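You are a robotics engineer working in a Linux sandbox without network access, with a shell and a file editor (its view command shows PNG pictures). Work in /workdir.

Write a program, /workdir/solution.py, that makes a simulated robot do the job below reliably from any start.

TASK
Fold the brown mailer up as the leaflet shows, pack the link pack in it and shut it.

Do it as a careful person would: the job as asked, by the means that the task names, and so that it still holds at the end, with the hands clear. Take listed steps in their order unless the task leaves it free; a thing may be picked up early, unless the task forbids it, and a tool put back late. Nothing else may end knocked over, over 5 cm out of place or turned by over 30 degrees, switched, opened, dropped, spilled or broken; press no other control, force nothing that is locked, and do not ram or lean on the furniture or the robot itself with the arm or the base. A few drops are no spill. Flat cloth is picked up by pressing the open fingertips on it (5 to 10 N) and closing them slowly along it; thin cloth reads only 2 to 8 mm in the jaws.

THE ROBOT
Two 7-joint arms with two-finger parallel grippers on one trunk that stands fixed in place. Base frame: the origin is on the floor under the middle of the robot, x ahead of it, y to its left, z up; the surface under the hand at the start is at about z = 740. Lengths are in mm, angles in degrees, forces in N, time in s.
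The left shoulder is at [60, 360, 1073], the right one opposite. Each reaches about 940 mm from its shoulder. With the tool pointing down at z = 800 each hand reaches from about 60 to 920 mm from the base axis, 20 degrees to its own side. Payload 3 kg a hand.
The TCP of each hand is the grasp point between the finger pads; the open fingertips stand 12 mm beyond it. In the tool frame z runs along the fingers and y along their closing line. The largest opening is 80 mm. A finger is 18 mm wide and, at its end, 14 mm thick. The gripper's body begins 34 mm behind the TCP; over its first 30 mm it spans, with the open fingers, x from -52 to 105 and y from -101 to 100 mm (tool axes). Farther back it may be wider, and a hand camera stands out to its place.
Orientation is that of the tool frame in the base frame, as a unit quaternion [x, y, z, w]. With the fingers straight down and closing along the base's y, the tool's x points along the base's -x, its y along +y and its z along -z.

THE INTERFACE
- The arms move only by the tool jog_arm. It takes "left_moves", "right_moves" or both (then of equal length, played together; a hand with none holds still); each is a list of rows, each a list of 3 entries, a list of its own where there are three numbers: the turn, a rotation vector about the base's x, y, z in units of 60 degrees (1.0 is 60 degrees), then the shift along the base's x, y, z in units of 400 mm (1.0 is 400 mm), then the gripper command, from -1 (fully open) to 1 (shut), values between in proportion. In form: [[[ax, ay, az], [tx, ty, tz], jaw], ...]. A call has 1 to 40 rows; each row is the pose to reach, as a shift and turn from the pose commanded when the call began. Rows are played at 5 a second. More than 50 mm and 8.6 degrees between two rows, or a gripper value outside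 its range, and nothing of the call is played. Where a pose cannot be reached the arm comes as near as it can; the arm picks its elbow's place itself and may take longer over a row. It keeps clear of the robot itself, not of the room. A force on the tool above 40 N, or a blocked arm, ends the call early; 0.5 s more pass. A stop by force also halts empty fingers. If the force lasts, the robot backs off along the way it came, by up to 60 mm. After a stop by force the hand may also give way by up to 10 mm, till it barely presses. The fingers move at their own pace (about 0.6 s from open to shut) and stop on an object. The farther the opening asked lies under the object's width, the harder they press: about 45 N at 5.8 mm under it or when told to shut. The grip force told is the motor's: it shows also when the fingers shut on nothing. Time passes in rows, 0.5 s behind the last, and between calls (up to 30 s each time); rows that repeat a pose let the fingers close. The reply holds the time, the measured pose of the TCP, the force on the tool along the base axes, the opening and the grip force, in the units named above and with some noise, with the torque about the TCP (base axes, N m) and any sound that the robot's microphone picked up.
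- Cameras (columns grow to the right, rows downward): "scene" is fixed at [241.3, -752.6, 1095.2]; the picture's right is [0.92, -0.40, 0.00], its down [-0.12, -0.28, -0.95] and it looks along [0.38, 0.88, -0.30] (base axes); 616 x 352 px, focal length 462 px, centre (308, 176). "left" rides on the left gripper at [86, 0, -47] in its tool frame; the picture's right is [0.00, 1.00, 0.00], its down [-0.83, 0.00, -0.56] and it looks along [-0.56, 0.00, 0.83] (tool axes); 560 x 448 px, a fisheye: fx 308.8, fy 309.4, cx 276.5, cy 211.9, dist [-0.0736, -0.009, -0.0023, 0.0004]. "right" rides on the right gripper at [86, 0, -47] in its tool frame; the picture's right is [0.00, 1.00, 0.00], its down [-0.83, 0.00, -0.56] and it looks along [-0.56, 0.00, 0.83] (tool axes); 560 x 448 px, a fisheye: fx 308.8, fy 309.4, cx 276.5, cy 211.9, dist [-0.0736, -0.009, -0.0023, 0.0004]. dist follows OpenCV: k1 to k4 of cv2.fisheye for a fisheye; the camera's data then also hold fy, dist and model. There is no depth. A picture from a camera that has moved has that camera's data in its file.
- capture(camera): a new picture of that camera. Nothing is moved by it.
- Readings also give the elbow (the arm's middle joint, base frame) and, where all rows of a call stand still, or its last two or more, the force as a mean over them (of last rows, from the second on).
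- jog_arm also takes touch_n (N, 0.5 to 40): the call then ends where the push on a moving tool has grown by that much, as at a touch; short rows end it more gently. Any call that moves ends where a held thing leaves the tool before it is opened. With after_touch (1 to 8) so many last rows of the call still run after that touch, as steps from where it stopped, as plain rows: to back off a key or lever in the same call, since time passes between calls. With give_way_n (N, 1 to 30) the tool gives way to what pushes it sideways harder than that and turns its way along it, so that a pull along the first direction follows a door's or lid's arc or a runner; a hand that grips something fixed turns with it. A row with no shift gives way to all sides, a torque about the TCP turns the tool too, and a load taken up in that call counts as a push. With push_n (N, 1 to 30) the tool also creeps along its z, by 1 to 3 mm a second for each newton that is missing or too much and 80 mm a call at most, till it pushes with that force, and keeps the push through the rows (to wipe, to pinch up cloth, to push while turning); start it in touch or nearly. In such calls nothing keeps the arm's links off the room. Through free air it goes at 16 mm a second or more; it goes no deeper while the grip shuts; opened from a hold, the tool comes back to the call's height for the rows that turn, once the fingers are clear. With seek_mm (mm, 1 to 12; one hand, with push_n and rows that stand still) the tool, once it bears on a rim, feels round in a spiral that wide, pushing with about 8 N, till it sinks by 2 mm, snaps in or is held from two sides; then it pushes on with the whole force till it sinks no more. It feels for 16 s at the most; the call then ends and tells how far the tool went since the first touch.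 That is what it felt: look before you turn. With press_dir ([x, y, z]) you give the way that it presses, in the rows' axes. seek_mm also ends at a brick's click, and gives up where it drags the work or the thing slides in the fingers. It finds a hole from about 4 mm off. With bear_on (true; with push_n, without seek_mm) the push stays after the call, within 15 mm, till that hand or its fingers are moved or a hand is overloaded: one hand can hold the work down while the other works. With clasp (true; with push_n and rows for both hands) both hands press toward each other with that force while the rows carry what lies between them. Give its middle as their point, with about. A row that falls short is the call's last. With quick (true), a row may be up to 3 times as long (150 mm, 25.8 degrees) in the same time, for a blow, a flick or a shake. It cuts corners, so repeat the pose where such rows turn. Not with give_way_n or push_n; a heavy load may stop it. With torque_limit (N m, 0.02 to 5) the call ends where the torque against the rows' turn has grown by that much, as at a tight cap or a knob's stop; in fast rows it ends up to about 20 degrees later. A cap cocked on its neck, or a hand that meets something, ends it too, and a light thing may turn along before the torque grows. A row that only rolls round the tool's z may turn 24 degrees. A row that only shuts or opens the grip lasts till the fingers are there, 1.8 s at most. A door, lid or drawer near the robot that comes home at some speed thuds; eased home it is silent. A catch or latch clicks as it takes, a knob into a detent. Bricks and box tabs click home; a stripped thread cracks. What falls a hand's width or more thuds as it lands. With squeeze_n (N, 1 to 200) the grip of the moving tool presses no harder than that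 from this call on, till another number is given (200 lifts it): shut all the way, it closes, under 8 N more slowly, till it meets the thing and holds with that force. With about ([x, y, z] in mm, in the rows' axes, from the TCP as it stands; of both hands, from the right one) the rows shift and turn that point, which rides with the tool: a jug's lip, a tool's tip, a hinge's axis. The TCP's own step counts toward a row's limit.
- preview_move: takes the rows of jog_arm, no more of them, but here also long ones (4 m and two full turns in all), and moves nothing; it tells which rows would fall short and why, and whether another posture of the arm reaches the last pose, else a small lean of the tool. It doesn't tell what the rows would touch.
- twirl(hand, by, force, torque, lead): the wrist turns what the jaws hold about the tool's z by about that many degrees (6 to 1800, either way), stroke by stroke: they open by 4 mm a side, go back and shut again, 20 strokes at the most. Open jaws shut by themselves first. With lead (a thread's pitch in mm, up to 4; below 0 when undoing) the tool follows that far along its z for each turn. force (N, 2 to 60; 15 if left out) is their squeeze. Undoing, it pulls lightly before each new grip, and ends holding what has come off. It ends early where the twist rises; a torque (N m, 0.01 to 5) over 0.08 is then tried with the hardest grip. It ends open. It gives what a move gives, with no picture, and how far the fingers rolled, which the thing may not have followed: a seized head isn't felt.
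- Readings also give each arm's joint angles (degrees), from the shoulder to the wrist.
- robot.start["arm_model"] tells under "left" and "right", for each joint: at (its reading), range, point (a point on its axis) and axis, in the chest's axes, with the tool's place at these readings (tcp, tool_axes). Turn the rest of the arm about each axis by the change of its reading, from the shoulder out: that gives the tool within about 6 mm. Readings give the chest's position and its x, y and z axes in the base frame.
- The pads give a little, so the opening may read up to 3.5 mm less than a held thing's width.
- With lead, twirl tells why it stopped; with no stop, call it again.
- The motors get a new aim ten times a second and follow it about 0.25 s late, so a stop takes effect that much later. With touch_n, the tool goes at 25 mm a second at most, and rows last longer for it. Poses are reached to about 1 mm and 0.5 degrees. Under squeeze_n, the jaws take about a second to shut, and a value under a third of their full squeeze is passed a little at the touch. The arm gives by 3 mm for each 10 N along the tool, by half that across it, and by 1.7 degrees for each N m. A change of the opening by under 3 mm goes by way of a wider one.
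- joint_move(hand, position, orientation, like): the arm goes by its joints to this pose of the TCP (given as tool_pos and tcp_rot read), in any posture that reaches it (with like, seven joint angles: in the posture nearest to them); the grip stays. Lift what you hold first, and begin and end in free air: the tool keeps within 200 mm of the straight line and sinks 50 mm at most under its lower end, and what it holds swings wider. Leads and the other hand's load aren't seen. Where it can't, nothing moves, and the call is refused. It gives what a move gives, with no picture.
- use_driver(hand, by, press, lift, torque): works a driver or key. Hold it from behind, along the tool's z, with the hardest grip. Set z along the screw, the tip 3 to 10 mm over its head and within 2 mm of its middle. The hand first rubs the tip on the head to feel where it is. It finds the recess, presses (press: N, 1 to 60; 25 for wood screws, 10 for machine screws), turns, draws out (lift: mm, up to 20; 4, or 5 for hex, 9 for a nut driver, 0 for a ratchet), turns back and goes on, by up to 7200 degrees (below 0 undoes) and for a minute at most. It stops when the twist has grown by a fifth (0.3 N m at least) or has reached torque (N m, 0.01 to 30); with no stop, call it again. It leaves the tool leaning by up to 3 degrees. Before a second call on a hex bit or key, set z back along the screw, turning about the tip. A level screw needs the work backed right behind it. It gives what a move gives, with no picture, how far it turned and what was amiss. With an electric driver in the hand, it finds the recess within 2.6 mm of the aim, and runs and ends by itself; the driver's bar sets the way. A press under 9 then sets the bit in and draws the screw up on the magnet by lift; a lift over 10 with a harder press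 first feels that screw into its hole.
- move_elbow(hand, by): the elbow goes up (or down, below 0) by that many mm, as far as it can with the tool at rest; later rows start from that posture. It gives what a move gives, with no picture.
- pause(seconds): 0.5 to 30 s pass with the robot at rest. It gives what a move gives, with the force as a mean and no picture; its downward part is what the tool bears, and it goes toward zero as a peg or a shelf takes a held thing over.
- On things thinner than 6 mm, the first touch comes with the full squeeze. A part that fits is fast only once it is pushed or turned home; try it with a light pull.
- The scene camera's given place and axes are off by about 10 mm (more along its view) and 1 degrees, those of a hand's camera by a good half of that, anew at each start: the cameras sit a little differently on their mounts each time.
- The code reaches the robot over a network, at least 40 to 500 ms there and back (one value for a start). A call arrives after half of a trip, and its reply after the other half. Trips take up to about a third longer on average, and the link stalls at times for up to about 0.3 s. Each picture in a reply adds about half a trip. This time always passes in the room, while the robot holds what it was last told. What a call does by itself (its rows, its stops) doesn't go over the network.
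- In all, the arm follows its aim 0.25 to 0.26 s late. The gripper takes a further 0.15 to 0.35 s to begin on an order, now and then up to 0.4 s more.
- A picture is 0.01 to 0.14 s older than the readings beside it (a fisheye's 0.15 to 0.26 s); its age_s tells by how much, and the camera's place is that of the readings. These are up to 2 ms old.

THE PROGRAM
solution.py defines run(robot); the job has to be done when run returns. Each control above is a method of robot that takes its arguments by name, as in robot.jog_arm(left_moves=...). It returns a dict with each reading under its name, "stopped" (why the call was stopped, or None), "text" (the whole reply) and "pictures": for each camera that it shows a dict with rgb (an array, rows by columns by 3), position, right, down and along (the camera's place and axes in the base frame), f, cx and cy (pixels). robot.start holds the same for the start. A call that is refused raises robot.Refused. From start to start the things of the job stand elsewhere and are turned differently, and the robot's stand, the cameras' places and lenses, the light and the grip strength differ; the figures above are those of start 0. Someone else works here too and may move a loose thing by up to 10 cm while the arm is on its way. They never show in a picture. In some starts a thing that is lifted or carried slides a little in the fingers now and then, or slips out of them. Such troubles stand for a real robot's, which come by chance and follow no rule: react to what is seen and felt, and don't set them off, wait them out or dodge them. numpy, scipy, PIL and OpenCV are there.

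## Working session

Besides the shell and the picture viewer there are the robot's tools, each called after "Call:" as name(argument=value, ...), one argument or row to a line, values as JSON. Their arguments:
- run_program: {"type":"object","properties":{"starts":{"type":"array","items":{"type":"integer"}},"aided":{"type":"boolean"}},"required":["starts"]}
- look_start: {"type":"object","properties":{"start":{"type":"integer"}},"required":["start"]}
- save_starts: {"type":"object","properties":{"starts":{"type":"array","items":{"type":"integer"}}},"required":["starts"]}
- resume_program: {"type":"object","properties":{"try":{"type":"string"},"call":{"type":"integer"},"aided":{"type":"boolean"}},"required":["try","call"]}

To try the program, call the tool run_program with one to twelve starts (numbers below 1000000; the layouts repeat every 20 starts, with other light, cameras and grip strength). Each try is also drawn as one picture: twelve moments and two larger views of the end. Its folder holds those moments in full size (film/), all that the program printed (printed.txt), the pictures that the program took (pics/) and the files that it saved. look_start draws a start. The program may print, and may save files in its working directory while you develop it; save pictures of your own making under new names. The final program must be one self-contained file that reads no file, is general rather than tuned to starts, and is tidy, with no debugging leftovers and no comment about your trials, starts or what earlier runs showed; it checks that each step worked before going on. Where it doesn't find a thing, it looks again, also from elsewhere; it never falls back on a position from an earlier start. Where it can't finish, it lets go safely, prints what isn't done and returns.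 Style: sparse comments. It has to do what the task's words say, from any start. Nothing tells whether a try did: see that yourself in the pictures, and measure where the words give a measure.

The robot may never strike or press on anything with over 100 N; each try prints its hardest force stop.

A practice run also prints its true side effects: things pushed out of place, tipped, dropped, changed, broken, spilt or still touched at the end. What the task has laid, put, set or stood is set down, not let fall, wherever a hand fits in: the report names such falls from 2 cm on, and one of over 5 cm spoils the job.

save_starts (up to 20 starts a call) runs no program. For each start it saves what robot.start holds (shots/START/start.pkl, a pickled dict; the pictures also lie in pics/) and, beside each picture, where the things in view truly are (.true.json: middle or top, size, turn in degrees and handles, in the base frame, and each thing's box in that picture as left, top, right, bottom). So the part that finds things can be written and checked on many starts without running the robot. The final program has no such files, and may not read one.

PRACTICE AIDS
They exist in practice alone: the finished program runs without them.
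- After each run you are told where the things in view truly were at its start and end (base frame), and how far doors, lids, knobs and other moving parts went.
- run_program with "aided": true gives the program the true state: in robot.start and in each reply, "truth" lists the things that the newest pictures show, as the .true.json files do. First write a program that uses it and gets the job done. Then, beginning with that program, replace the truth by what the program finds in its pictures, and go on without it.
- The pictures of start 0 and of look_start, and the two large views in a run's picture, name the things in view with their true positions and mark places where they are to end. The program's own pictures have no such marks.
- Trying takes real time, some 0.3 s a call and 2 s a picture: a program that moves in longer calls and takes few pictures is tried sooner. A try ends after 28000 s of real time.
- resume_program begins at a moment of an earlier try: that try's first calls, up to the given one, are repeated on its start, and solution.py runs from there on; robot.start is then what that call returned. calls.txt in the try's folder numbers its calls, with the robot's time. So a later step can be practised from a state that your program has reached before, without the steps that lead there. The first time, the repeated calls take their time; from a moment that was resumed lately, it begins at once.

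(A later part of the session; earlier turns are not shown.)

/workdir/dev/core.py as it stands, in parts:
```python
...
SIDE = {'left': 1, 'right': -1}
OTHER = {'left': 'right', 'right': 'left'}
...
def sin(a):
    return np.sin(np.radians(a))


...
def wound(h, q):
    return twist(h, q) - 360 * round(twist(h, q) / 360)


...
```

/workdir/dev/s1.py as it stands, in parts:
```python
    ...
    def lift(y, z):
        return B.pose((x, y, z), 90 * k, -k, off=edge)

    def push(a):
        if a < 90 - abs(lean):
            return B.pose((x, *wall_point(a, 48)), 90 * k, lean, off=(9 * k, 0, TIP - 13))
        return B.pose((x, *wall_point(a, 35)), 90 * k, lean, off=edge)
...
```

```bash
cd /workdir; ls; ls dev; cat dev/core.py
```

```text
__pycache__
clr
dev
lg
mk
mont
pics
runs
shots
solution.py
start0
view
bl.py
cam.py
core.py
dbg.py
e1.py
e10.py
e11.py
e12.py
e2.py
e3.py
e4.py
e5.py
e6.py
e7.py
e8.py
e9.py
handview.py
lay.py
lib0.py
model.py
ov0.png
ov1.png
overview.py
s1.py
t.png
t2.png
import numpy as np
import cv2
from collections import namedtuple
from scipy.spatial.transform import Rotation as Rot

TABLE = 740.0
TIP = 12.3
SIDE = {'left': 1, 'right': -1}
OTHER = {'left': 'right', 'right': 'left'}

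# az: heading of the hand's camera side; lean: fingers point that way; cant: tilt along the closing line
Pose = namedtuple('Pose', 'p az lean cant w')


class Trouble(Exception):
    pass


def vec(*a):
    return np.array(a, float)


def sin(a):
    return np.sin(np.radians(a))


def cos(a):
    return np.cos(np.radians(a))


def wrap(a):
    return (a + 180) % 360 - 180


def turn(az, lean=0, cant=0):
    return Rot.from_euler('ZYX', [az, -lean, 180 + cant], degrees=True)


def span(a, b, step):
    return np.linspace(a, b, int(abs(b - a) / step + 0.999) + 1)


def reach(h, p):
    return p[:2] - vec(60, 360 * SIDE[h])


def twist(h, q):
    """About how far the last wrist joint stands from the middle of its range."""
    x, y = reach(h, q.p)
    heading = q.az - np.degrees(np.arctan2(y, x))
    return heading - 180 + 45 * SIDE[h] + 1.6 * np.clip(q.lean, -45, 45) * sin(heading)


def wound(h, q):
    return twist(h, q) - 360 * round(twist(h, q) / 360)


class Frame:
    """Axes of the blank: x along its creased front, y toward the lid, z above the table."""

    def __init__(self, x, y, yaw):
        self.c, self.yaw, self.R = vec(x, y, TABLE), yaw, Rot.from_euler('z', yaw, degrees=True)

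    def at(self, *p):
        return self.c + self.R.apply(vec(*p))

    def dir(self, *d):
        return self.R.apply(vec(*d))

    def local(self, p):
        return self.R.inv().apply(p - self.c)

    def pose(self, p, az, lean=0, cant=0, w=0, off=(0, 0, TIP)):
        """The pose that puts the tool's point off at p."""
        az += self.yaw
        return Pose(self.at(*p) - turn(az, lean, cant).apply(off), az, lean, cant, w)


class Arms:
    def __init__(self, robot):
        self.robot, self.r, self.cmd = robot, robot.start, {}
        for h in SIDE:
            self.sync(h)

    def place(self, h):
        return vec(*self.r[h + '_tool_pos'])

    def point(self, h, off=(0, 0, TIP)):
        return self.place(h) + Rot.from_quat(self.r[h + '_tcp_rot']).apply(off)

    def force(self, h):
        return vec(*self.r[h + '_ft_force'])

    def width(self, h):
        return self.r[h + '_grip_width']

    def sync(self, h):
        az, lean, cant = Rot.from_quat(self.r[h + '_tcp_rot']).as_euler('ZYX', degrees=True)
        old = self.cmd.get(h)
        near = old.az if old else 180
        w = old.w if old else 0 if self.r[h + '_grasp_force'] > 5 else self.width(h)
        self.cmd[h] = Pose(self.place(h), near + wrap(az - near), -lean, wrap(cant - 180), w)

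    def call(self, name, **kw):
        self.r = getattr(self.robot, name)(**kw)
        return self.r

    def path(self, h, way, step=30, swing=7):
        out, a = [], self.cmd[h]
        for b in way:
            b = b._replace(az=a.az + wrap(b.az - a.az))
            angle = np.linalg.norm(vec(*b[1:4]) - a[1:4])
            n = max(1, int(max(np.linalg.norm(b.p - a.p) / step, angle / swing) + 0.999))
            out += [Pose(*(u + (v - u) * k / n for u, v in zip(a, b))) for k in range(1, n + 1)]
            a = b
        return out

    def rows(self, h, path):
        a = self.cmd[h]
        back, last, out = turn(*a[1:4]).inv(), np.zeros(3), []
        for b in path:
            v = (turn(*b[1:4]) * back).as_rotvec(degrees=True)
            last = min(v, v * (1 - 360 / max(np.linalg.norm(v), 1e-6)), key=lambda u: np.linalg.norm(u - last))
            out.append([(last / 60).tolist(), ((b.p - a.p) / 400).tolist(), float(np.clip(1 - b.w / 40, -1, 1))])
        return out

    def play(self, paths, **kw):
        """Plays the paths together; returns why they were stopped, if they were."""
        n = max(map(len, paths.values()))
        paths = {h: P + P[-1:] * (n - len(P)) for h, P in paths.items()}
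        for i in range(0, n, 40):
            stopped = self.call('jog_arm', **{h + '_moves': self.rows(h, P[i:i + 40]) for h, P in paths.items()}, **kw)['stopped']
            for h, P in paths.items():
                self.cmd[h] = P[i:i + 40][-1]
                if stopped:
                    self.sync(h)
            if stopped:
                return stopped

    def go(self, h, *way, step=30, swing=7, **kw):
        return self.play({h: self.path(h, way, step, swing)}, **kw)

    def shift(self, h, d, **kw):
        return self.go(h, self.cmd[h]._replace(p=self.cmd[h].p + d), **kw)

    def grip(self, h, w, **kw):
        return self.play({h: [self.cmd[h]._replace(w=w)]}, **kw)

    def stay(self, h, n=3, **kw):
        return self.play({h: [self.cmd[h]] * n}, **kw)

    def route(self, h, goal, height, az=None):
        """Up, across with the wrist unwound, and down to the goal."""
        a = self.cmd[h]
        if az is None:
            az = goal.az + wound(h, goal) - twist(h, goal)
        u, v = [q._replace(p=vec(q.p[0], q.p[1], max(q.p[2], TABLE + height))) for q in (a, goal._replace(az=az))]
        return [Pose(*(i + (j - i) * k for i, j in zip(u, v))) for k in (0, 0.25, 0.5, 0.75, 1)] + [goal._replace(az=az)]

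    def can(self, ways):
        """Whether the arms reach these ways, taken one after the other."""
        rows, before, n = {}, 0, sum(map(len, ways.values()))
        for h, way in ways.items():
            rows[h + '_moves'] = self.rows(h, ([self.cmd[h]] * before + way + way[-1:] * n)[:n])
            before += len(way)
        try:
            return 'fall short' not in self.robot.preview_move(**rows)['text']
        except self.robot.Refused:
            return False

    def travel(self, h, goal, height=130, az=None):
        if self.go(h, *self.route(h, goal, height, az), step=40, swing=8):
            raise Trouble('the %s arm was stopped on its way' % h)
        if np.linalg.norm(self.place(h) - goal.p) > 6:
            raise Trouble('the %s arm does not reach' % h)

    def park(self, h, height=130):
        self.travel(h, Pose(vec(430, 330 * SIDE[h], TABLE + 280), 180, 0, 0, self.cmd[h].w), height)

    def bear(self, h, force):
        self.shift(h, vec(0, 0, -15), touch_n=3, step=2)
        self.stay(h, 5, push_n=force, bear_on=True, press_dir=[0, 0, -1])
        self.sync(h)
```

```bash
cd /workdir; cat dev/dbg.py; cat dev/s1.py; cat dev/e12.py; cat mk lg clr mont view
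```

```text
import pickle
LOG=open('log.txt','w'); HIST=[]
def log(*a):
    LOG.write(' '.join(str(np.round(x,1).tolist()) if isinstance(x,np.ndarray) else (f'{x:.1f}' if isinstance(x,float) else str(x)) for x in a)+'\n'); LOG.flush()
def keep(r,tag):
    HIST.append({**(HIST[-1] if HIST else {}),**{k:v for k,v in r.items() if k not in('pictures','text')},'tag':tag}); pickle.dump(HIST,open('hist.pkl','wb'))
class Spy:
    Refused=Exception
    def __init__(s,robot): s.robot=robot; s.start=robot.start; s.Refused=robot.Refused; keep(s.start,'start'); s.note(s.start)
    def note(s,r):
        for t in r.get('truth') or []: TRUTH[t['name'].replace('brown mailer ','')]=t
    def __getattr__(s,name):
        def f(**kw):
            r=getattr(s.robot,name)(**kw)
            keep(r if name!='preview_move' else {},name); s.note(r)
            if r.get('stopped') and 'changed by as much' not in r['stopped']: log('  STOP',len(HIST)-1,r['stopped'][:130])
            for l in r['text'].split('\n'):
                if name!='capture' and not l.startswith(('time','left','right','chest','truth','taken','stop','every row')): log('  text',len(HIST)-1,l[:200])
            return r
        return f
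TRUTH={}
def angles(): return ' '.join(f"{''.join(w[0] for w in k.split()) if 'wing' not in k else k[0]+'W'}={v['now']:.0f}" for k,v in sorted(TRUTH.items()) if 'now' in v and abs(v['now'])>1.4)
def show(A,tag,B=None,*hs):
    m=TRUTH.get('brown mailer',{}); o=[]
    for h in hs: o+=[h[0],B.local(A.point(h)).round(1),'err',B.R.inv().apply(A.place(h)-A.cmd[h].p),'F',B.R.inv().apply(A.force(h)),'w',A.width(h)]
    log(len(HIST)-1,tag,*o,'|',angles(),'|',m.get('centre'),m.get('yaw'),m.get('tilt'))
def true_frame():
    m=TRUTH['brown mailer']; return Frame(m['centre'][0],m['centre'][1],m['yaw'])
def wall_point(a, r, s=-1):
    """y and z of a point on the outside of the front (s=-1) or back wall, raised by a."""
    return s * (51.5 + r * cos(a) + 1.5 * sin(a)), 1.5 + r * sin(a) - 1.5 * cos(a)


def front_poses(B, x, k):
    """Holder, lifter and pusher for the front wall; k is 1 with the lifter's camera over the blank."""
    edge, lean = (9 * k, 0, TIP), 42 if k > 0 else -20
    hold = B.pose((-x, 22, 10), -90, 42, w=80, off=(-9, 0, TIP))

    def lift(y, z):
        return B.pose((x, y, z), 90 * k, -k, off=edge)

    def push(a):
        if a < 90 - abs(lean):
            return B.pose((x, *wall_point(a, 48)), 90 * k, lean, off=(9 * k, 0, TIP - 13))
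        return B.pose((x, *wall_point(a, 35)), 90 * k, lean, off=edge)
    return hold, lift, push


def raise_front(A, B):
    plans = []
    for h in SIDE:
        for x in (25, -25):
            for k in (1, -1):
                hold, lift, push = front_poses(B, x, k)
                apart = (lift(-100, 0).p - hold.p)[1] * SIDE[h]
                strain = max(abs(wound(h, lift(-100, 0))), abs(wound(h, push(140))), abs(wound(OTHER[h], hold)), 100)
                plans.append((strain - apart, h, x, k))
    for _, h, x, k in sorted(plans):
        g, (hold, lift, push) = OTHER[h], front_poses(B, x, k)
        way = A.route(h, lift(-125, 40), 130)
        way += [q._replace(az=way[-1].az) for q in (lift(-100, 0), lift(-70, 40), push(30), push(90), push(150))]
        ok = A.can({g: A.route(g, hold, 130), h: way})
        log('plan', round(_), h, x, k, ok)
        if ok:
            break
    else:
        raise Trouble('the front wall is out of reach')
    A.travel(g, hold)
    A.bear(g, 28); show(A,'hold',B,g)
    A.travel(h, lift(-125, 40))
    A.go(h, lift(-105, 5))
    A.shift(h, vec(0, 0, -10), touch_n=2, step=1)
    z = max(-0.5, B.local(A.point(h, (9 * k, 0, TIP)))[2]); show(A,'table',B,h)
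    A.go(h, *[lift(-43.5 - 48 * cos(a), z + 48 * sin(a)) for a in (0, 0, 0, *range(1, 21), *range(22, 31, 2), 35, 40, 45, 50, 55)], step=3)
    show(A,'lifted',B,h)
    A.shift(h, B.dir(0, -35, 0), step=6)
    start = push(25)
    A.go(h, start._replace(p=start.p + B.dir(0, -15, 0)), start, *map(push, span(30, 120, 5))); show(A,'120',B,h)
    A.go(h, *map(push, span(123, 152, 3))); A.stay(h); show(A,'over',B,h)
    A.go(h, *map(push, span(140, 70, 10)))
    A.park(h)
    A.shift(g, vec(0, 0, 20), step=5)
    A.park(g); show(A,'front done')


def pinch_pose(B, x, az, w=0, tilt=8, lean=0):
    """Fingers astride the front wall, which leans out by tilt."""
    return B.pose((x, -51.5 - 20 * sin(tilt), 1.5 + 20 * cos(tilt)), az, lean, tilt * cos(az), w)


def carry(A, B, stations, h='right'):
    """Takes the blank by its front wall and slides it through the stations (x, y, yaw)."""
    frames, last = [B], vec(*B.c[:2], B.yaw)
    for s in stations:
        s = vec(s[0], s[1], last[2] + wrap(s[2] - last[2]))
        n = int(max(np.linalg.norm((s - last)[:2]) / 20, abs(s[2] - last[2]) / 5)) + 1
        frames += [Frame(*(last + (s - last) * i / n)) for i in range(1, n + 1)]
        last = s
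    plans = []
    for az in (180, 0):
        way = [pinch_pose(F, -40, az) for F in frames]
        mid = way[len(way) // 2]
        way = [q._replace(az=q.az + wound(h, mid) - twist(h, mid)) for q in way]
        plans.append((max(abs(twist(h, q)) for q in way) - 0.2 * az, way))
    way = min(plans, key=lambda p: p[0])[1]
    A.travel(h, way[0]._replace(w=40), 130, way[0].az)
    A.grip(h, 0, squeeze_n=30); show(A,'pinch',B,h)
    A.go(h, *way); show(A,'carried',frames[-1],h)
    return frames[-1]


def let_go(A, h, w=40, up=60):
    A.grip(h, w)
    A.shift(h, vec(0, 0, up))
def run(robot):
    A=Arms(Spy(robot)); A.park('left'); A.park('right')
    raise_front(A,true_frame())
    A.robot.capture(camera='scene'); B=true_frame()
    carry(A,B,[(B.c[0],-90,B.yaw),(B.c[0],-90,180)]); let_go(A,'right'); A.park('right'); A.robot.capture(camera='scene'); show(A,'end')
#!/bin/sh
cd /workdir; for f in "$@"; do cat dev/$f.py; done > solution.py; python3 -m py_compile solution.py
#!/bin/sh
for d in $(ls -d /workdir/runs/*|tail -${1:-1}); do [ -n "$1" ] && echo "== $(basename $d)"; cut -c1-260 $d/log.txt | grep -E "${2:-.}"; done
#!/usr/bin/env python3
# clr RUN|- [lim]: closest hand-hand and non-finger hand-card/table approaches
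import sys,glob; sys.path.insert(0,'/workdir/dev')
from model import *
run=sorted(glob.glob('/workdir/runs/*'))[-1] if sys.argv[1]=='-' else glob.glob('/workdir/runs/'+sys.argv[1]+'*')[0]
lim=float(sys.argv[2]) if len(sys.argv)>2 else 15
H=pickle.load(open(run+'/hist.pkl','rb')); ang={}; best={}
for i,r in enumerate(H):
    S=from_hist(r,ang)
    for d,a,b in S.dists('L','R',lim)+[x for x in S.dists(('L','R'),('c','t'),lim/2) if x[1][2]!='f']:
        if d<best.get((a,b),(99,))[0]: best[a,b]=(d,i)
print('; '.join(f'{i}:{a}-{b} {d}' for (a,b),(d,i) in sorted(best.items(),key=lambda x:x[1][1])))
#!/usr/bin/env python3
import sys,glob,cv2,numpy as np,os
run=sorted(glob.glob('/workdir/runs/*'))[-1] if sys.argv[1]=='-' else glob.glob('/workdir/runs/'+sys.argv[1]+'*')[0]
pat=sys.argv[2]; cols=int(sys.argv[3]); sc=float(sys.argv[4]) if len(sys.argv)>4 else 1
f=[x for x in sorted(glob.glob(run+'/'+pat)) if '/000_' not in x and not x.endswith('json')]
if len(sys.argv)>5: f=eval('f['+sys.argv[5]+']')
crop=eval(sys.argv[6]) if len(sys.argv)>6 else None
im=[cv2.imread(x) for x in f]
if crop: im=[i[crop[1]:crop[3],crop[0]:crop[2]] for i in im]
H=max(i.shape[0] for i in im); W=max(i.shape[1] for i in im); out=[]
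for x,i in zip(f,im):
    o=np.zeros((H,W,3),np.uint8); o[:i.shape[0],:i.shape[1]]=np.clip(i*min(2,230/np.percentile(i,99)),0,255)
    o=cv2.resize(o,None,fx=sc,fy=sc,interpolation=cv2.INTER_AREA if sc<1 else cv2.INTER_CUBIC); cv2.putText(o,os.path.basename(x)[:-4],(3,14),0,.5,(0,255,255),1); out.append(o)
while len(out)%cols: out.append(out[0]*0)
cv2.imwrite('/workdir/dev/t.png',np.vstack([np.hstack(out[i:i+cols]) for i in range(0,len(out),cols)]))
print(run,len(f))
#!/usr/bin/env python3
# view RUN|- calls 'az,el;az,el' cols [scale]
import sys,glob; sys.path.insert(0,'/workdir/dev')
from model import *
run=sorted(glob.glob('/workdir/runs/*'))[-1] if sys.argv[1]=='-' else glob.glob('/workdir/runs/'+sys.argv[1]+'*')[0]
H=pickle.load(open(run+'/hist.pkl','rb')); want=[int(x)%len(H) for x in sys.argv[2].split(',')]; ang={}; out=[]
for i,r in enumerate(H):
    if i in want:
        S=from_hist(r,ang); c=S.T['c:base'][1]+(0,0,45)
        print(i,'LR',S.dists('L','R',60)[:2],[d for d in S.dists(('L','R'),'c',3)])
        for v in sys.argv[3].split(';'): out.append(S.draw(*eval(v),c=c,scale=float(sys.argv[5]) if len(sys.argv)>5 else 1.3,W=400,H=320,text=str(i)))
    else: ang.update({t['name'].replace('brown mailer ',''):t['now'] for t in r.get('truth',[]) if 'now' in t})
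grid(out,int(sys.argv[4]))
```

```bash
cd /workdir; cat dev/model.py; cat dev/lay.py; cat dev/cam.py
```

```text
"""Offline geometric model (mm, table top z=740): two arms + blank. Kinematics and distances only."""
import numpy as np, mujoco, pickle, cv2
from scipy.spatial.transform import Rotation as Rot
from scipy.spatial import ConvexHull
AM=pickle.load(open('/workdir/shots/0/start.pkl','rb'))['arm_model']
CH=np.array([0,0,1073.1])
def fk(h,q):
    m=AM[h]; R=np.eye(3); t=np.zeros(3); ax=[];pt=[];T=[]
    for a,p,q0,qi in zip(m['axis'],m['point'],m['at'],q):
        a=np.array(a)/np.linalg.norm(a);p=np.array(p)
        ax.append(R@a);pt.append(R@p+t+CH)
        r=Rot.from_rotvec(a*np.radians(qi-q0)).as_matrix()
        t=t+R@(p-r@p); R=R@r; T.append((R,t+CH))
    return R@np.array(m['tcp'])+t+CH,Rot.from_matrix(R@np.array(m['tool_axes']).T),np.array(ax),np.array(pt),T
def ik(h,p,R,q,it=60):
    q=np.array(q,float); lo,hi=np.array(AM[h]['range']).T; mid=(lo+hi)/2; half=(hi-lo)/2
    for _ in range(it):
        pp,RR,ax,pt,_=fk(h,q)
        e=np.r_[(p-pp)/300,(R*RR.inv()).as_rotvec()]
        n=np.linalg.norm(e)
        if n<1e-4: break
        if n>0.2: e*=0.2/n
        J=np.vstack([np.cross(ax,pp-pt).T/300,ax.T]); W=np.diag(1/(1+20*np.abs((q-mid)/half)**12))
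        q=np.clip(q+np.degrees(W@J.T@np.linalg.solve(J@W@J.T+1e-4*np.eye(6),e)),lo,hi)
    return q,n
def prism(poly): return np.array([(x,y,z) for x,y in poly for z in(-1.5,1.5)],float)
def mir(P,s): return [(s*x,y) for x,y in P]
def rect(a,b,c,d): return [(a,c),(b,c),(b,d),(a,d)]
PAN={'base':(None,None,None,rect(-83.3,83.3,-51.5,51.5)),
 'front wall':('base',(0,-51.5),(-1,0),rect(-80,80,-99.5,-51.5)),
 'back wall':('base',(0,51.5),(1,0),rect(-80,80,51.5,99.4)),
 'lid':('back wall',(0,99.4),(1,0),rect(-72,72,99.4,199)),
 'tuck flap':('lid',(0,199),(1,0),[(-67,199),(67,199),(67,221),(64,231),(57,238),(47,241),(-47,241),(-57,238),(-64,231),(-67,221)])}
for n,s in(('left',-1),('right',1)):
    E=[(80,54.3),(123,54.3),(127,58),(127,81),(103,95),(80,97)]
    PAN[n+' back ear']=('back wall',(s*80,76),(0,-s),mir(E,s))
    PAN[n+' front ear']=('front wall',(s*80,-76),(0,-s),[(x,-y) for x,y in mir(E,s)])
    PAN[n+' outer wall']=('base',(s*83.3,0),(0,-s),mir(rect(83.3,131.3,-53,53),s))
    PAN[n+' wall top']=(n+' outer wall',(s*131.3,0),(0,-s),mir(rect(131.3,138.1,-49,49),s))
    PAN[n+' inner wall']=(n+' wall top',(s*138.1,0),(0,-s),mir([(138.1,-49),(184,-46),(184,46),(138.1,49)],s))
    PAN[n+' lid wing']=('lid',(s*72,148),(0,-s),mir([(72,102),(80,104),(92,113),(103,128),(111,143),(111,179),(72,191)],s))
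def box(x0,x1,y0,y1,z0,z1): return np.array([(x,y,z) for x in(x0,x1) for y in(y0,y1) for z in(z0,z1)],float)
def cyl(a,b,r,r2=None):
    a,b=np.array(a,float),np.array(b,float); d=(b-a)/np.linalg.norm(b-a); u=np.cross(d,[.3,.5,.81]); u/=np.linalg.norm(u); v=np.cross(d,u)
    t=np.linspace(0,2*np.pi,14)[:-1]; c=np.outer(np.cos(t),u)+np.outer(np.sin(t),v)
    return np.vstack([a+c*r,b+c*(r2 or r)])
HAND={'body':np.vstack([box(-19,19,-96,95,-34,-35),box(-22,22,-102,101,-44,-45),box(-27,27,-100,98,-90,-100),box(-15,15,-100,100,-110,-122),cyl((0,0,-92),(0,0,-107),32)]),
 'bbox':box(-52,-24,-19,19,-78,-43),
 'cam':Rot.from_euler('y',-34,degrees=True).apply(box(-11,11,-12,12,-22,0))+(86,0,-47),
 'stalk':cyl((92,0,-62),(30,0,-100),7),
 'l7':cyl((0,0,-107),(0,0,-160),45),
 'bulge':np.vstack([box(10,50,-40,-20,-158,-112),box(45,70,-75,-50,-145,-115)])}
FING=np.vstack([box(-9,9,0,14,-5,12.3),box(-10.5,10.5,0,26,-40,-28)])
def link_shapes(h):
    m=AM[h]; P=np.array(m['point']); A=np.array(m['axis']); tcp=np.array(m['tcp']); up=-np.array(m['tool_axes'][2])
    f=P[4]-P[3]; f/=np.linalg.norm(f); s=A[5]
    return {'l6a':(5,cyl(tcp+up*160,tcp+up*262,48)),'l6b':(5,cyl(P[5]-s*50,P[5]+s*30,50)),
      'l5':(4,np.vstack([cyl(P[5]+s*25,P[5]+s*115,52,42),cyl(P[4]-f*200+s*10,P[4]-f*190+s*10,55)])),
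      'l4':(3,cyl(P[3],P[4]-f*200,65,58)),'el':(3,cyl(P[3]-A[3]*85,P[3]+A[3]*85,60)),'up':(2,cyl(P[0],P[2],62))}
LS={h:link_shapes(h) for h in AM}
SH={}
for n,v in PAN.items(): SH['c:'+n]=prism(v[3])
SH['c:pack']=box(-47.5,47.5,-26,26,-15,15)
SH['t:table']=box(300,1000,-600,600,700,740)
for h in AM:
    for n,v in HAND.items(): SH[h[0].upper()+':'+n]=v
    SH[h[0].upper()+':f+']=FING; SH[h[0].upper()+':f-']=FING*(1,-1,1)
    for n,(i,v) in LS[h].items(): SH[h[0].upper()+':'+n]=v
NAMES=list(SH); IDX={n:i for i,n in enumerate(NAMES)}
xml='<mujoco><asset>'+''.join(f'<mesh name="m{i}" vertex="{" ".join(map(str,(SH[n]/1000).ravel()))}"/>' for i,n in enumerate(NAMES))+'</asset><worldbody>'+''.join(f'<body mocap="true"><geom type="mesh" mesh="m{i}"/></body>' for i in range(len(NAMES)))+'</worldbody></mujoco>'
M=mujoco.MjModel.from_xml_string(xml); D=mujoco.MjData(M)
FACES={n:ConvexHull(v) for n,v in SH.items()}
def card_T(ang,R0=np.eye(3),t0=np.array([0,0,741.5])):
    T={'base':(R0,t0)}
    for n,(par,pv,ax,_) in PAN.items():
        if par:
            r=Rot.from_rotvec(np.array([*ax,0])*np.radians(ang.get(n,0))).as_matrix(); p=np.array([*pv,0.]); R,t=T[par]
            T[n]=(R@r,t+R@(p-r@p))
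    return T
def expand(a):
    K={'fw':['front wall'],'bw':['back wall'],'lid':['lid'],'tf':['tuck flap']}
    for k,n in dict(fe='front ear',be='back ear',ow='outer wall',wt='wall top',iw='inner wall',W='lid wing').items():
        K['l'+k]=['left '+n];K['r'+k]=['right '+n];K[k]=['left '+n,'right '+n]
    return {n:v for k,v in a.items() for n in K.get(k,[k])}
def exact(A,B):
    from scipy.optimize import nnls
    c=A.mean(0); X=np.c_[(A-c).T,-(B-c).T]; W=1e4
    E=np.zeros((2,X.shape[1])); E[0,:len(A)]=W; E[1,len(A):]=W
    x=nnls(np.vstack([X,E]),np.r_[0,0,0,W,W],maxiter=2000)[0]
    return float(np.linalg.norm(X@x))
class Scene:
    def __init__(s): s.T={'t:table':(np.eye(3),np.zeros(3))}
    def card(s,ang,c=(470,0),yaw=90,R=None,z=741.5):
        for n,v in card_T(expand(ang),Rot.from_euler('z',yaw,degrees=True).as_matrix() if R is None else R,np.array([c[0],c[1],z])).items(): s.T['c:'+n]=v
    def pack(s,p,R): s.T['c:pack']=(R.as_matrix(),np.array(p,float))
    def hand(s,h,p,R,w,q=None):
        k=h[0].upper()+':'; R=R.as_matrix()
        for n in HAND: s.T[k+n]=(R,p)
        s.T[k+'f+']=(R,p+R[:,1]*w/2); s.T[k+'f-']=(R,p-R[:,1]*w/2)
        for n in LS[h]: s.T.pop(k+n,None)
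        if q is not None:
            T=fk(h,q)[4]
            for n,(i,v) in LS[h].items(): s.T[k+n]=T[i]
    def dists(s,A,B,lim=20):
        for n,(R,t) in s.T.items():
            i=IDX[n]; D.mocap_pos[i]=t/1000; mujoco.mju_mat2Quat(D.mocap_quat[i],np.ascontiguousarray(R).ravel())
        mujoco.mj_kinematics(M,D); out=[]
        for a in s.T:
            if a.startswith(A):
                for b in s.T:
                    if b.startswith(B):
                        i,j=IDX[a],IDX[b]
                        if np.linalg.norm(D.geom_xpos[i]-D.geom_xpos[j])>M.geom_rbound[i]+M.geom_rbound[j]+lim/1000: continue
                        d=mujoco.mj_geomDistance(M,D,i,j,lim/1000,None)*1000
                        if abs(d)<1e-6: d=exact(SH[a]@s.T[a][0].T+s.T[a][1],SH[b]@s.T[b][0].T+s.T[b][1])
                        if d<lim-1e-6: out.append((round(d,1),a,b))
        return sorted(out)
    def draw(s,az,el,c=(470,0,800),scale=1.3,W=480,H=400,text=''):
        a,e=np.radians([az,el]); v=np.array([np.cos(a)*np.cos(e),np.sin(a)*np.cos(e),np.sin(e)]); r=np.array([-np.sin(a),np.cos(a),0]); u=np.cross(v,r)
        im=np.full((H,W,3),235,np.uint8); Z=np.full((H,W),-1e9); ID=np.zeros((H,W),int); L=v*0.7+u*0.6+r*0.35
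        for n,(R,t) in s.T.items():
            P=SH[n]@R.T+t-c; S=np.c_[W/2+P@r*scale,H/2-P@u*scale,P@v]; hull=FACES[n]
            col=np.array({'c':(90,160,210),'t':(170,120,80),'L':(190,235,190),'R':(200,200,250)}[n[0]] if n!='c:pack' else (170,50,130),float)*(0.5 if n[2:] in('cam','bbox','stalk') else 0.75 if n[2:] in('f+','f-') else 1)
            for f,eq in zip(hull.simplices,hull.equations):
                nn=R@eq[:3]
                if nn@v<1e-3: continue
                q=S[f]; x0,y0=np.maximum(q[:,:2].min(0).astype(int),0); x1,y1=np.minimum(q[:,:2].max(0).astype(int)+2,(W,H))
                if x0>=x1 or y0>=y1: continue
                m=np.zeros((y1-y0,x1-x0),np.uint8); cv2.fillConvexPoly(m,np.round((q[:,:2]-(x0,y0))*16).astype(np.int32),1,8,4)
                X,Y=np.meshgrid(np.arange(x0,x1),np.arange(y0,y1)); z=np.clip(q[0,2]-((X-q[0,0])*(nn@r)-(Y-q[0,1])*(nn@u))/scale/(nn@v),q[:,2].min(),q[:,2].max())
                k=(m>0)&(z>Z[y0:y1,x0:x1]); Z[y0:y1,x0:x1][k]=z[k]; im[y0:y1,x0:x1][k]=col*(0.55+0.45*np.clip(nn@L,0,1)); ID[y0:y1,x0:x1][k]=IDX[n]+1
        e=(ID!=np.roll(ID,1,0))|(ID!=np.roll(ID,1,1)); im[e]//=2
        cv2.putText(im,text,(3,13),0,.45,(0,0,200),1); return im
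def grid(ims,cols,path='/workdir/dev/t.png'):
    ims=list(ims)
    while len(ims)%cols: ims.append(ims[0]*0)
    cv2.imwrite(path,np.vstack([np.hstack(ims[i:i+cols]) for i in range(0,len(ims),cols)]))
def from_hist(r,ang=None):
    S=Scene(); T={t['name'].replace('brown mailer ',''):t for t in r.get('truth',[])}; ang={} if ang is None else ang
    ang.update({k:v['now'] for k,v in T.items() if 'now' in v})
    if 'brown mailer' in T:
        m=T['brown mailer']; R=None
        if m['tilt']>1:
            K=[k for k in T if k in PAN and 'pivot' in T[k]]; C=card_T(ang,t0=np.zeros(3))
            A=np.array([C[k][0]@np.array([*PAN[k][2],0.]) for k in K]); Bv=np.array([T[k]['axis'] for k in K]); R=Rot.align_vectors(Bv,A)[0].as_matrix()
        S.card(ang,m['centre'],m['yaw'],R,max(741.5,m['centre'][2]))
    if 'link pack' in T: S.pack(T['link pack']['centre'],Rot.from_euler('z',T['link pack']['yaw'],degrees=True))
    for h in AM: S.hand(h,np.array(r[h+'_tool_pos']),Rot.from_quat(r[h+'_tcp_rot']),r[h+'_grip_width'],r[h+'_joint angles'])
    return S
import json,glob,sys
sys.path.insert(0,'/workdir/dev')
from model import *
def layout(i):
    T={}
    for f in glob.glob(f'/workdir/shots/{i}/pics/*.true.json'):
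        t=json.load(open(f)); t=t if isinstance(t,list) else t.get('things',t)
        for x in t: T[x['name']]=x
    return T
if __name__=='__main__':
    from cam import *
    out=[]
    for i in range(20):
        T=layout(i); d=load(f'/workdir/shots/{i}/pics/000_scene')
        im=ortho(d,(550,0),-90,(-550,550),(-400,450),0.28,740)[:,:,::-1].copy()
        im=np.clip(im*1.5,0,255).astype(np.uint8)
        f=lambda P:np.round(np.c_[(550-P[:,1])*0.28,(1000-P[:,0])*0.28]).astype(np.int32)
        m=T['brown mailer']; R=Rot.from_euler('z',m['yaw'],degrees=True)
        for n,v in PAN.items(): cv2.polylines(im,[f(R.apply(np.c_[v[3],np.zeros(len(v[3]))])+m['centre'])],True,(0,0,255) if n=='front wall' else (0,255,255),1)
        for n in('link pack','leaflet'):
            if n in T:
                m=T[n]; a,b=m['size'][0]/2,m['size'][1]/2; cv2.polylines(im,[f(Rot.from_euler('z',m['yaw'],degrees=True).apply(np.c_[rect(-a,a,-b,b),np.zeros(4)])+m['centre'])],True,(255,0,255),1)
        cv2.putText(im,f"{i} {T['brown mailer']['centre'][:2]} {T['brown mailer']['yaw']}",(3,13),0,.42,(255,255,255),1); out.append(im)
    grid(out,5)
import json,numpy as np,cv2
def load(p):
    d=json.load(open(p+'.json')); d['rgb']=cv2.imread(p+'.png')[:,:,::-1].copy(); return d
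def project(d,P):
    P=np.asarray(P,float)-d['position']
    x,y,z=P@np.array(d['right']),P@np.array(d['down']),P@np.array(d['along'])
    if d.get('model')=='fisheye':
        r=np.hypot(x,y)+1e-9; t=np.arctan2(r,z); k=d['dist']
        td=t*(1+k[0]*t**2+k[1]*t**4+k[2]*t**6+k[3]*t**8)
        return np.stack([d['f']*td*x/r+d['cx'],d['fy']*td*y/r+d['cy']],-1)
    return np.stack([d['f']*x/z+d['cx'],d.get('fy',d['f'])*y/z+d['cy']],-1)
def ortho(d,c,yaw,xr,yr,s,z):
    a=np.radians(yaw); X,Y=np.meshgrid(np.arange(xr[0],xr[1],1/s),np.arange(yr[1],yr[0],-1/s))
    P=np.stack([c[0]+X*np.cos(a)-Y*np.sin(a),c[1]+X*np.sin(a)+Y*np.cos(a),X*0+z],-1)
    uv=project(d,P).astype(np.float32)
    return cv2.remap(d['rgb'],uv[...,0],uv[...,1],cv2.INTER_CUBIC)
```

View /workdir/start0/pics/000_scene.png

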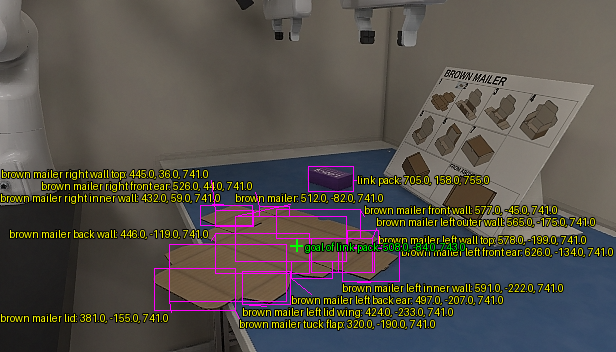

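```bash
cd /workdir; python3 - <<'E'
import re
s=open('dev/core.py').read()
s=s.replace("""    heading = q.az - np.degrees(np.arctan2(y, x))
    return heading - 180 + 45 * SIDE[h] + 1.6 * np.clip(q.lean, -45, 45) * sin(heading)
""","""    return q.az - np.degrees(np.arctan2(y, x)) - 180 + 50 * SIDE[h]
""")
s=s.replace("""class Frame:""","""def strain(h, q):
    return abs(wound(h, q)) * (1 - np.clip(q.lean, -30, 45) / 90)


class Frame:""")
open('dev/core.py','w').write(s)
s=open('dev/s1.py').read()
s=s.replace("strain = max(abs(wound(h, lift(-100, 0))), abs(wound(h, push(140))), abs(wound(OTHER[h], hold)), 100)\n                plans.append((strain - apart, h, x, k))","worst = max(strain(h, lift(-100, 0)), strain(h, push(140)), strain(OTHER[h], hold), 100)\n                plans.append((worst - apart, h, x, k))")
open('dev/s1.py','w').write(s)
E
./mk core dbg s1 e12
```

```text
(no output)
```

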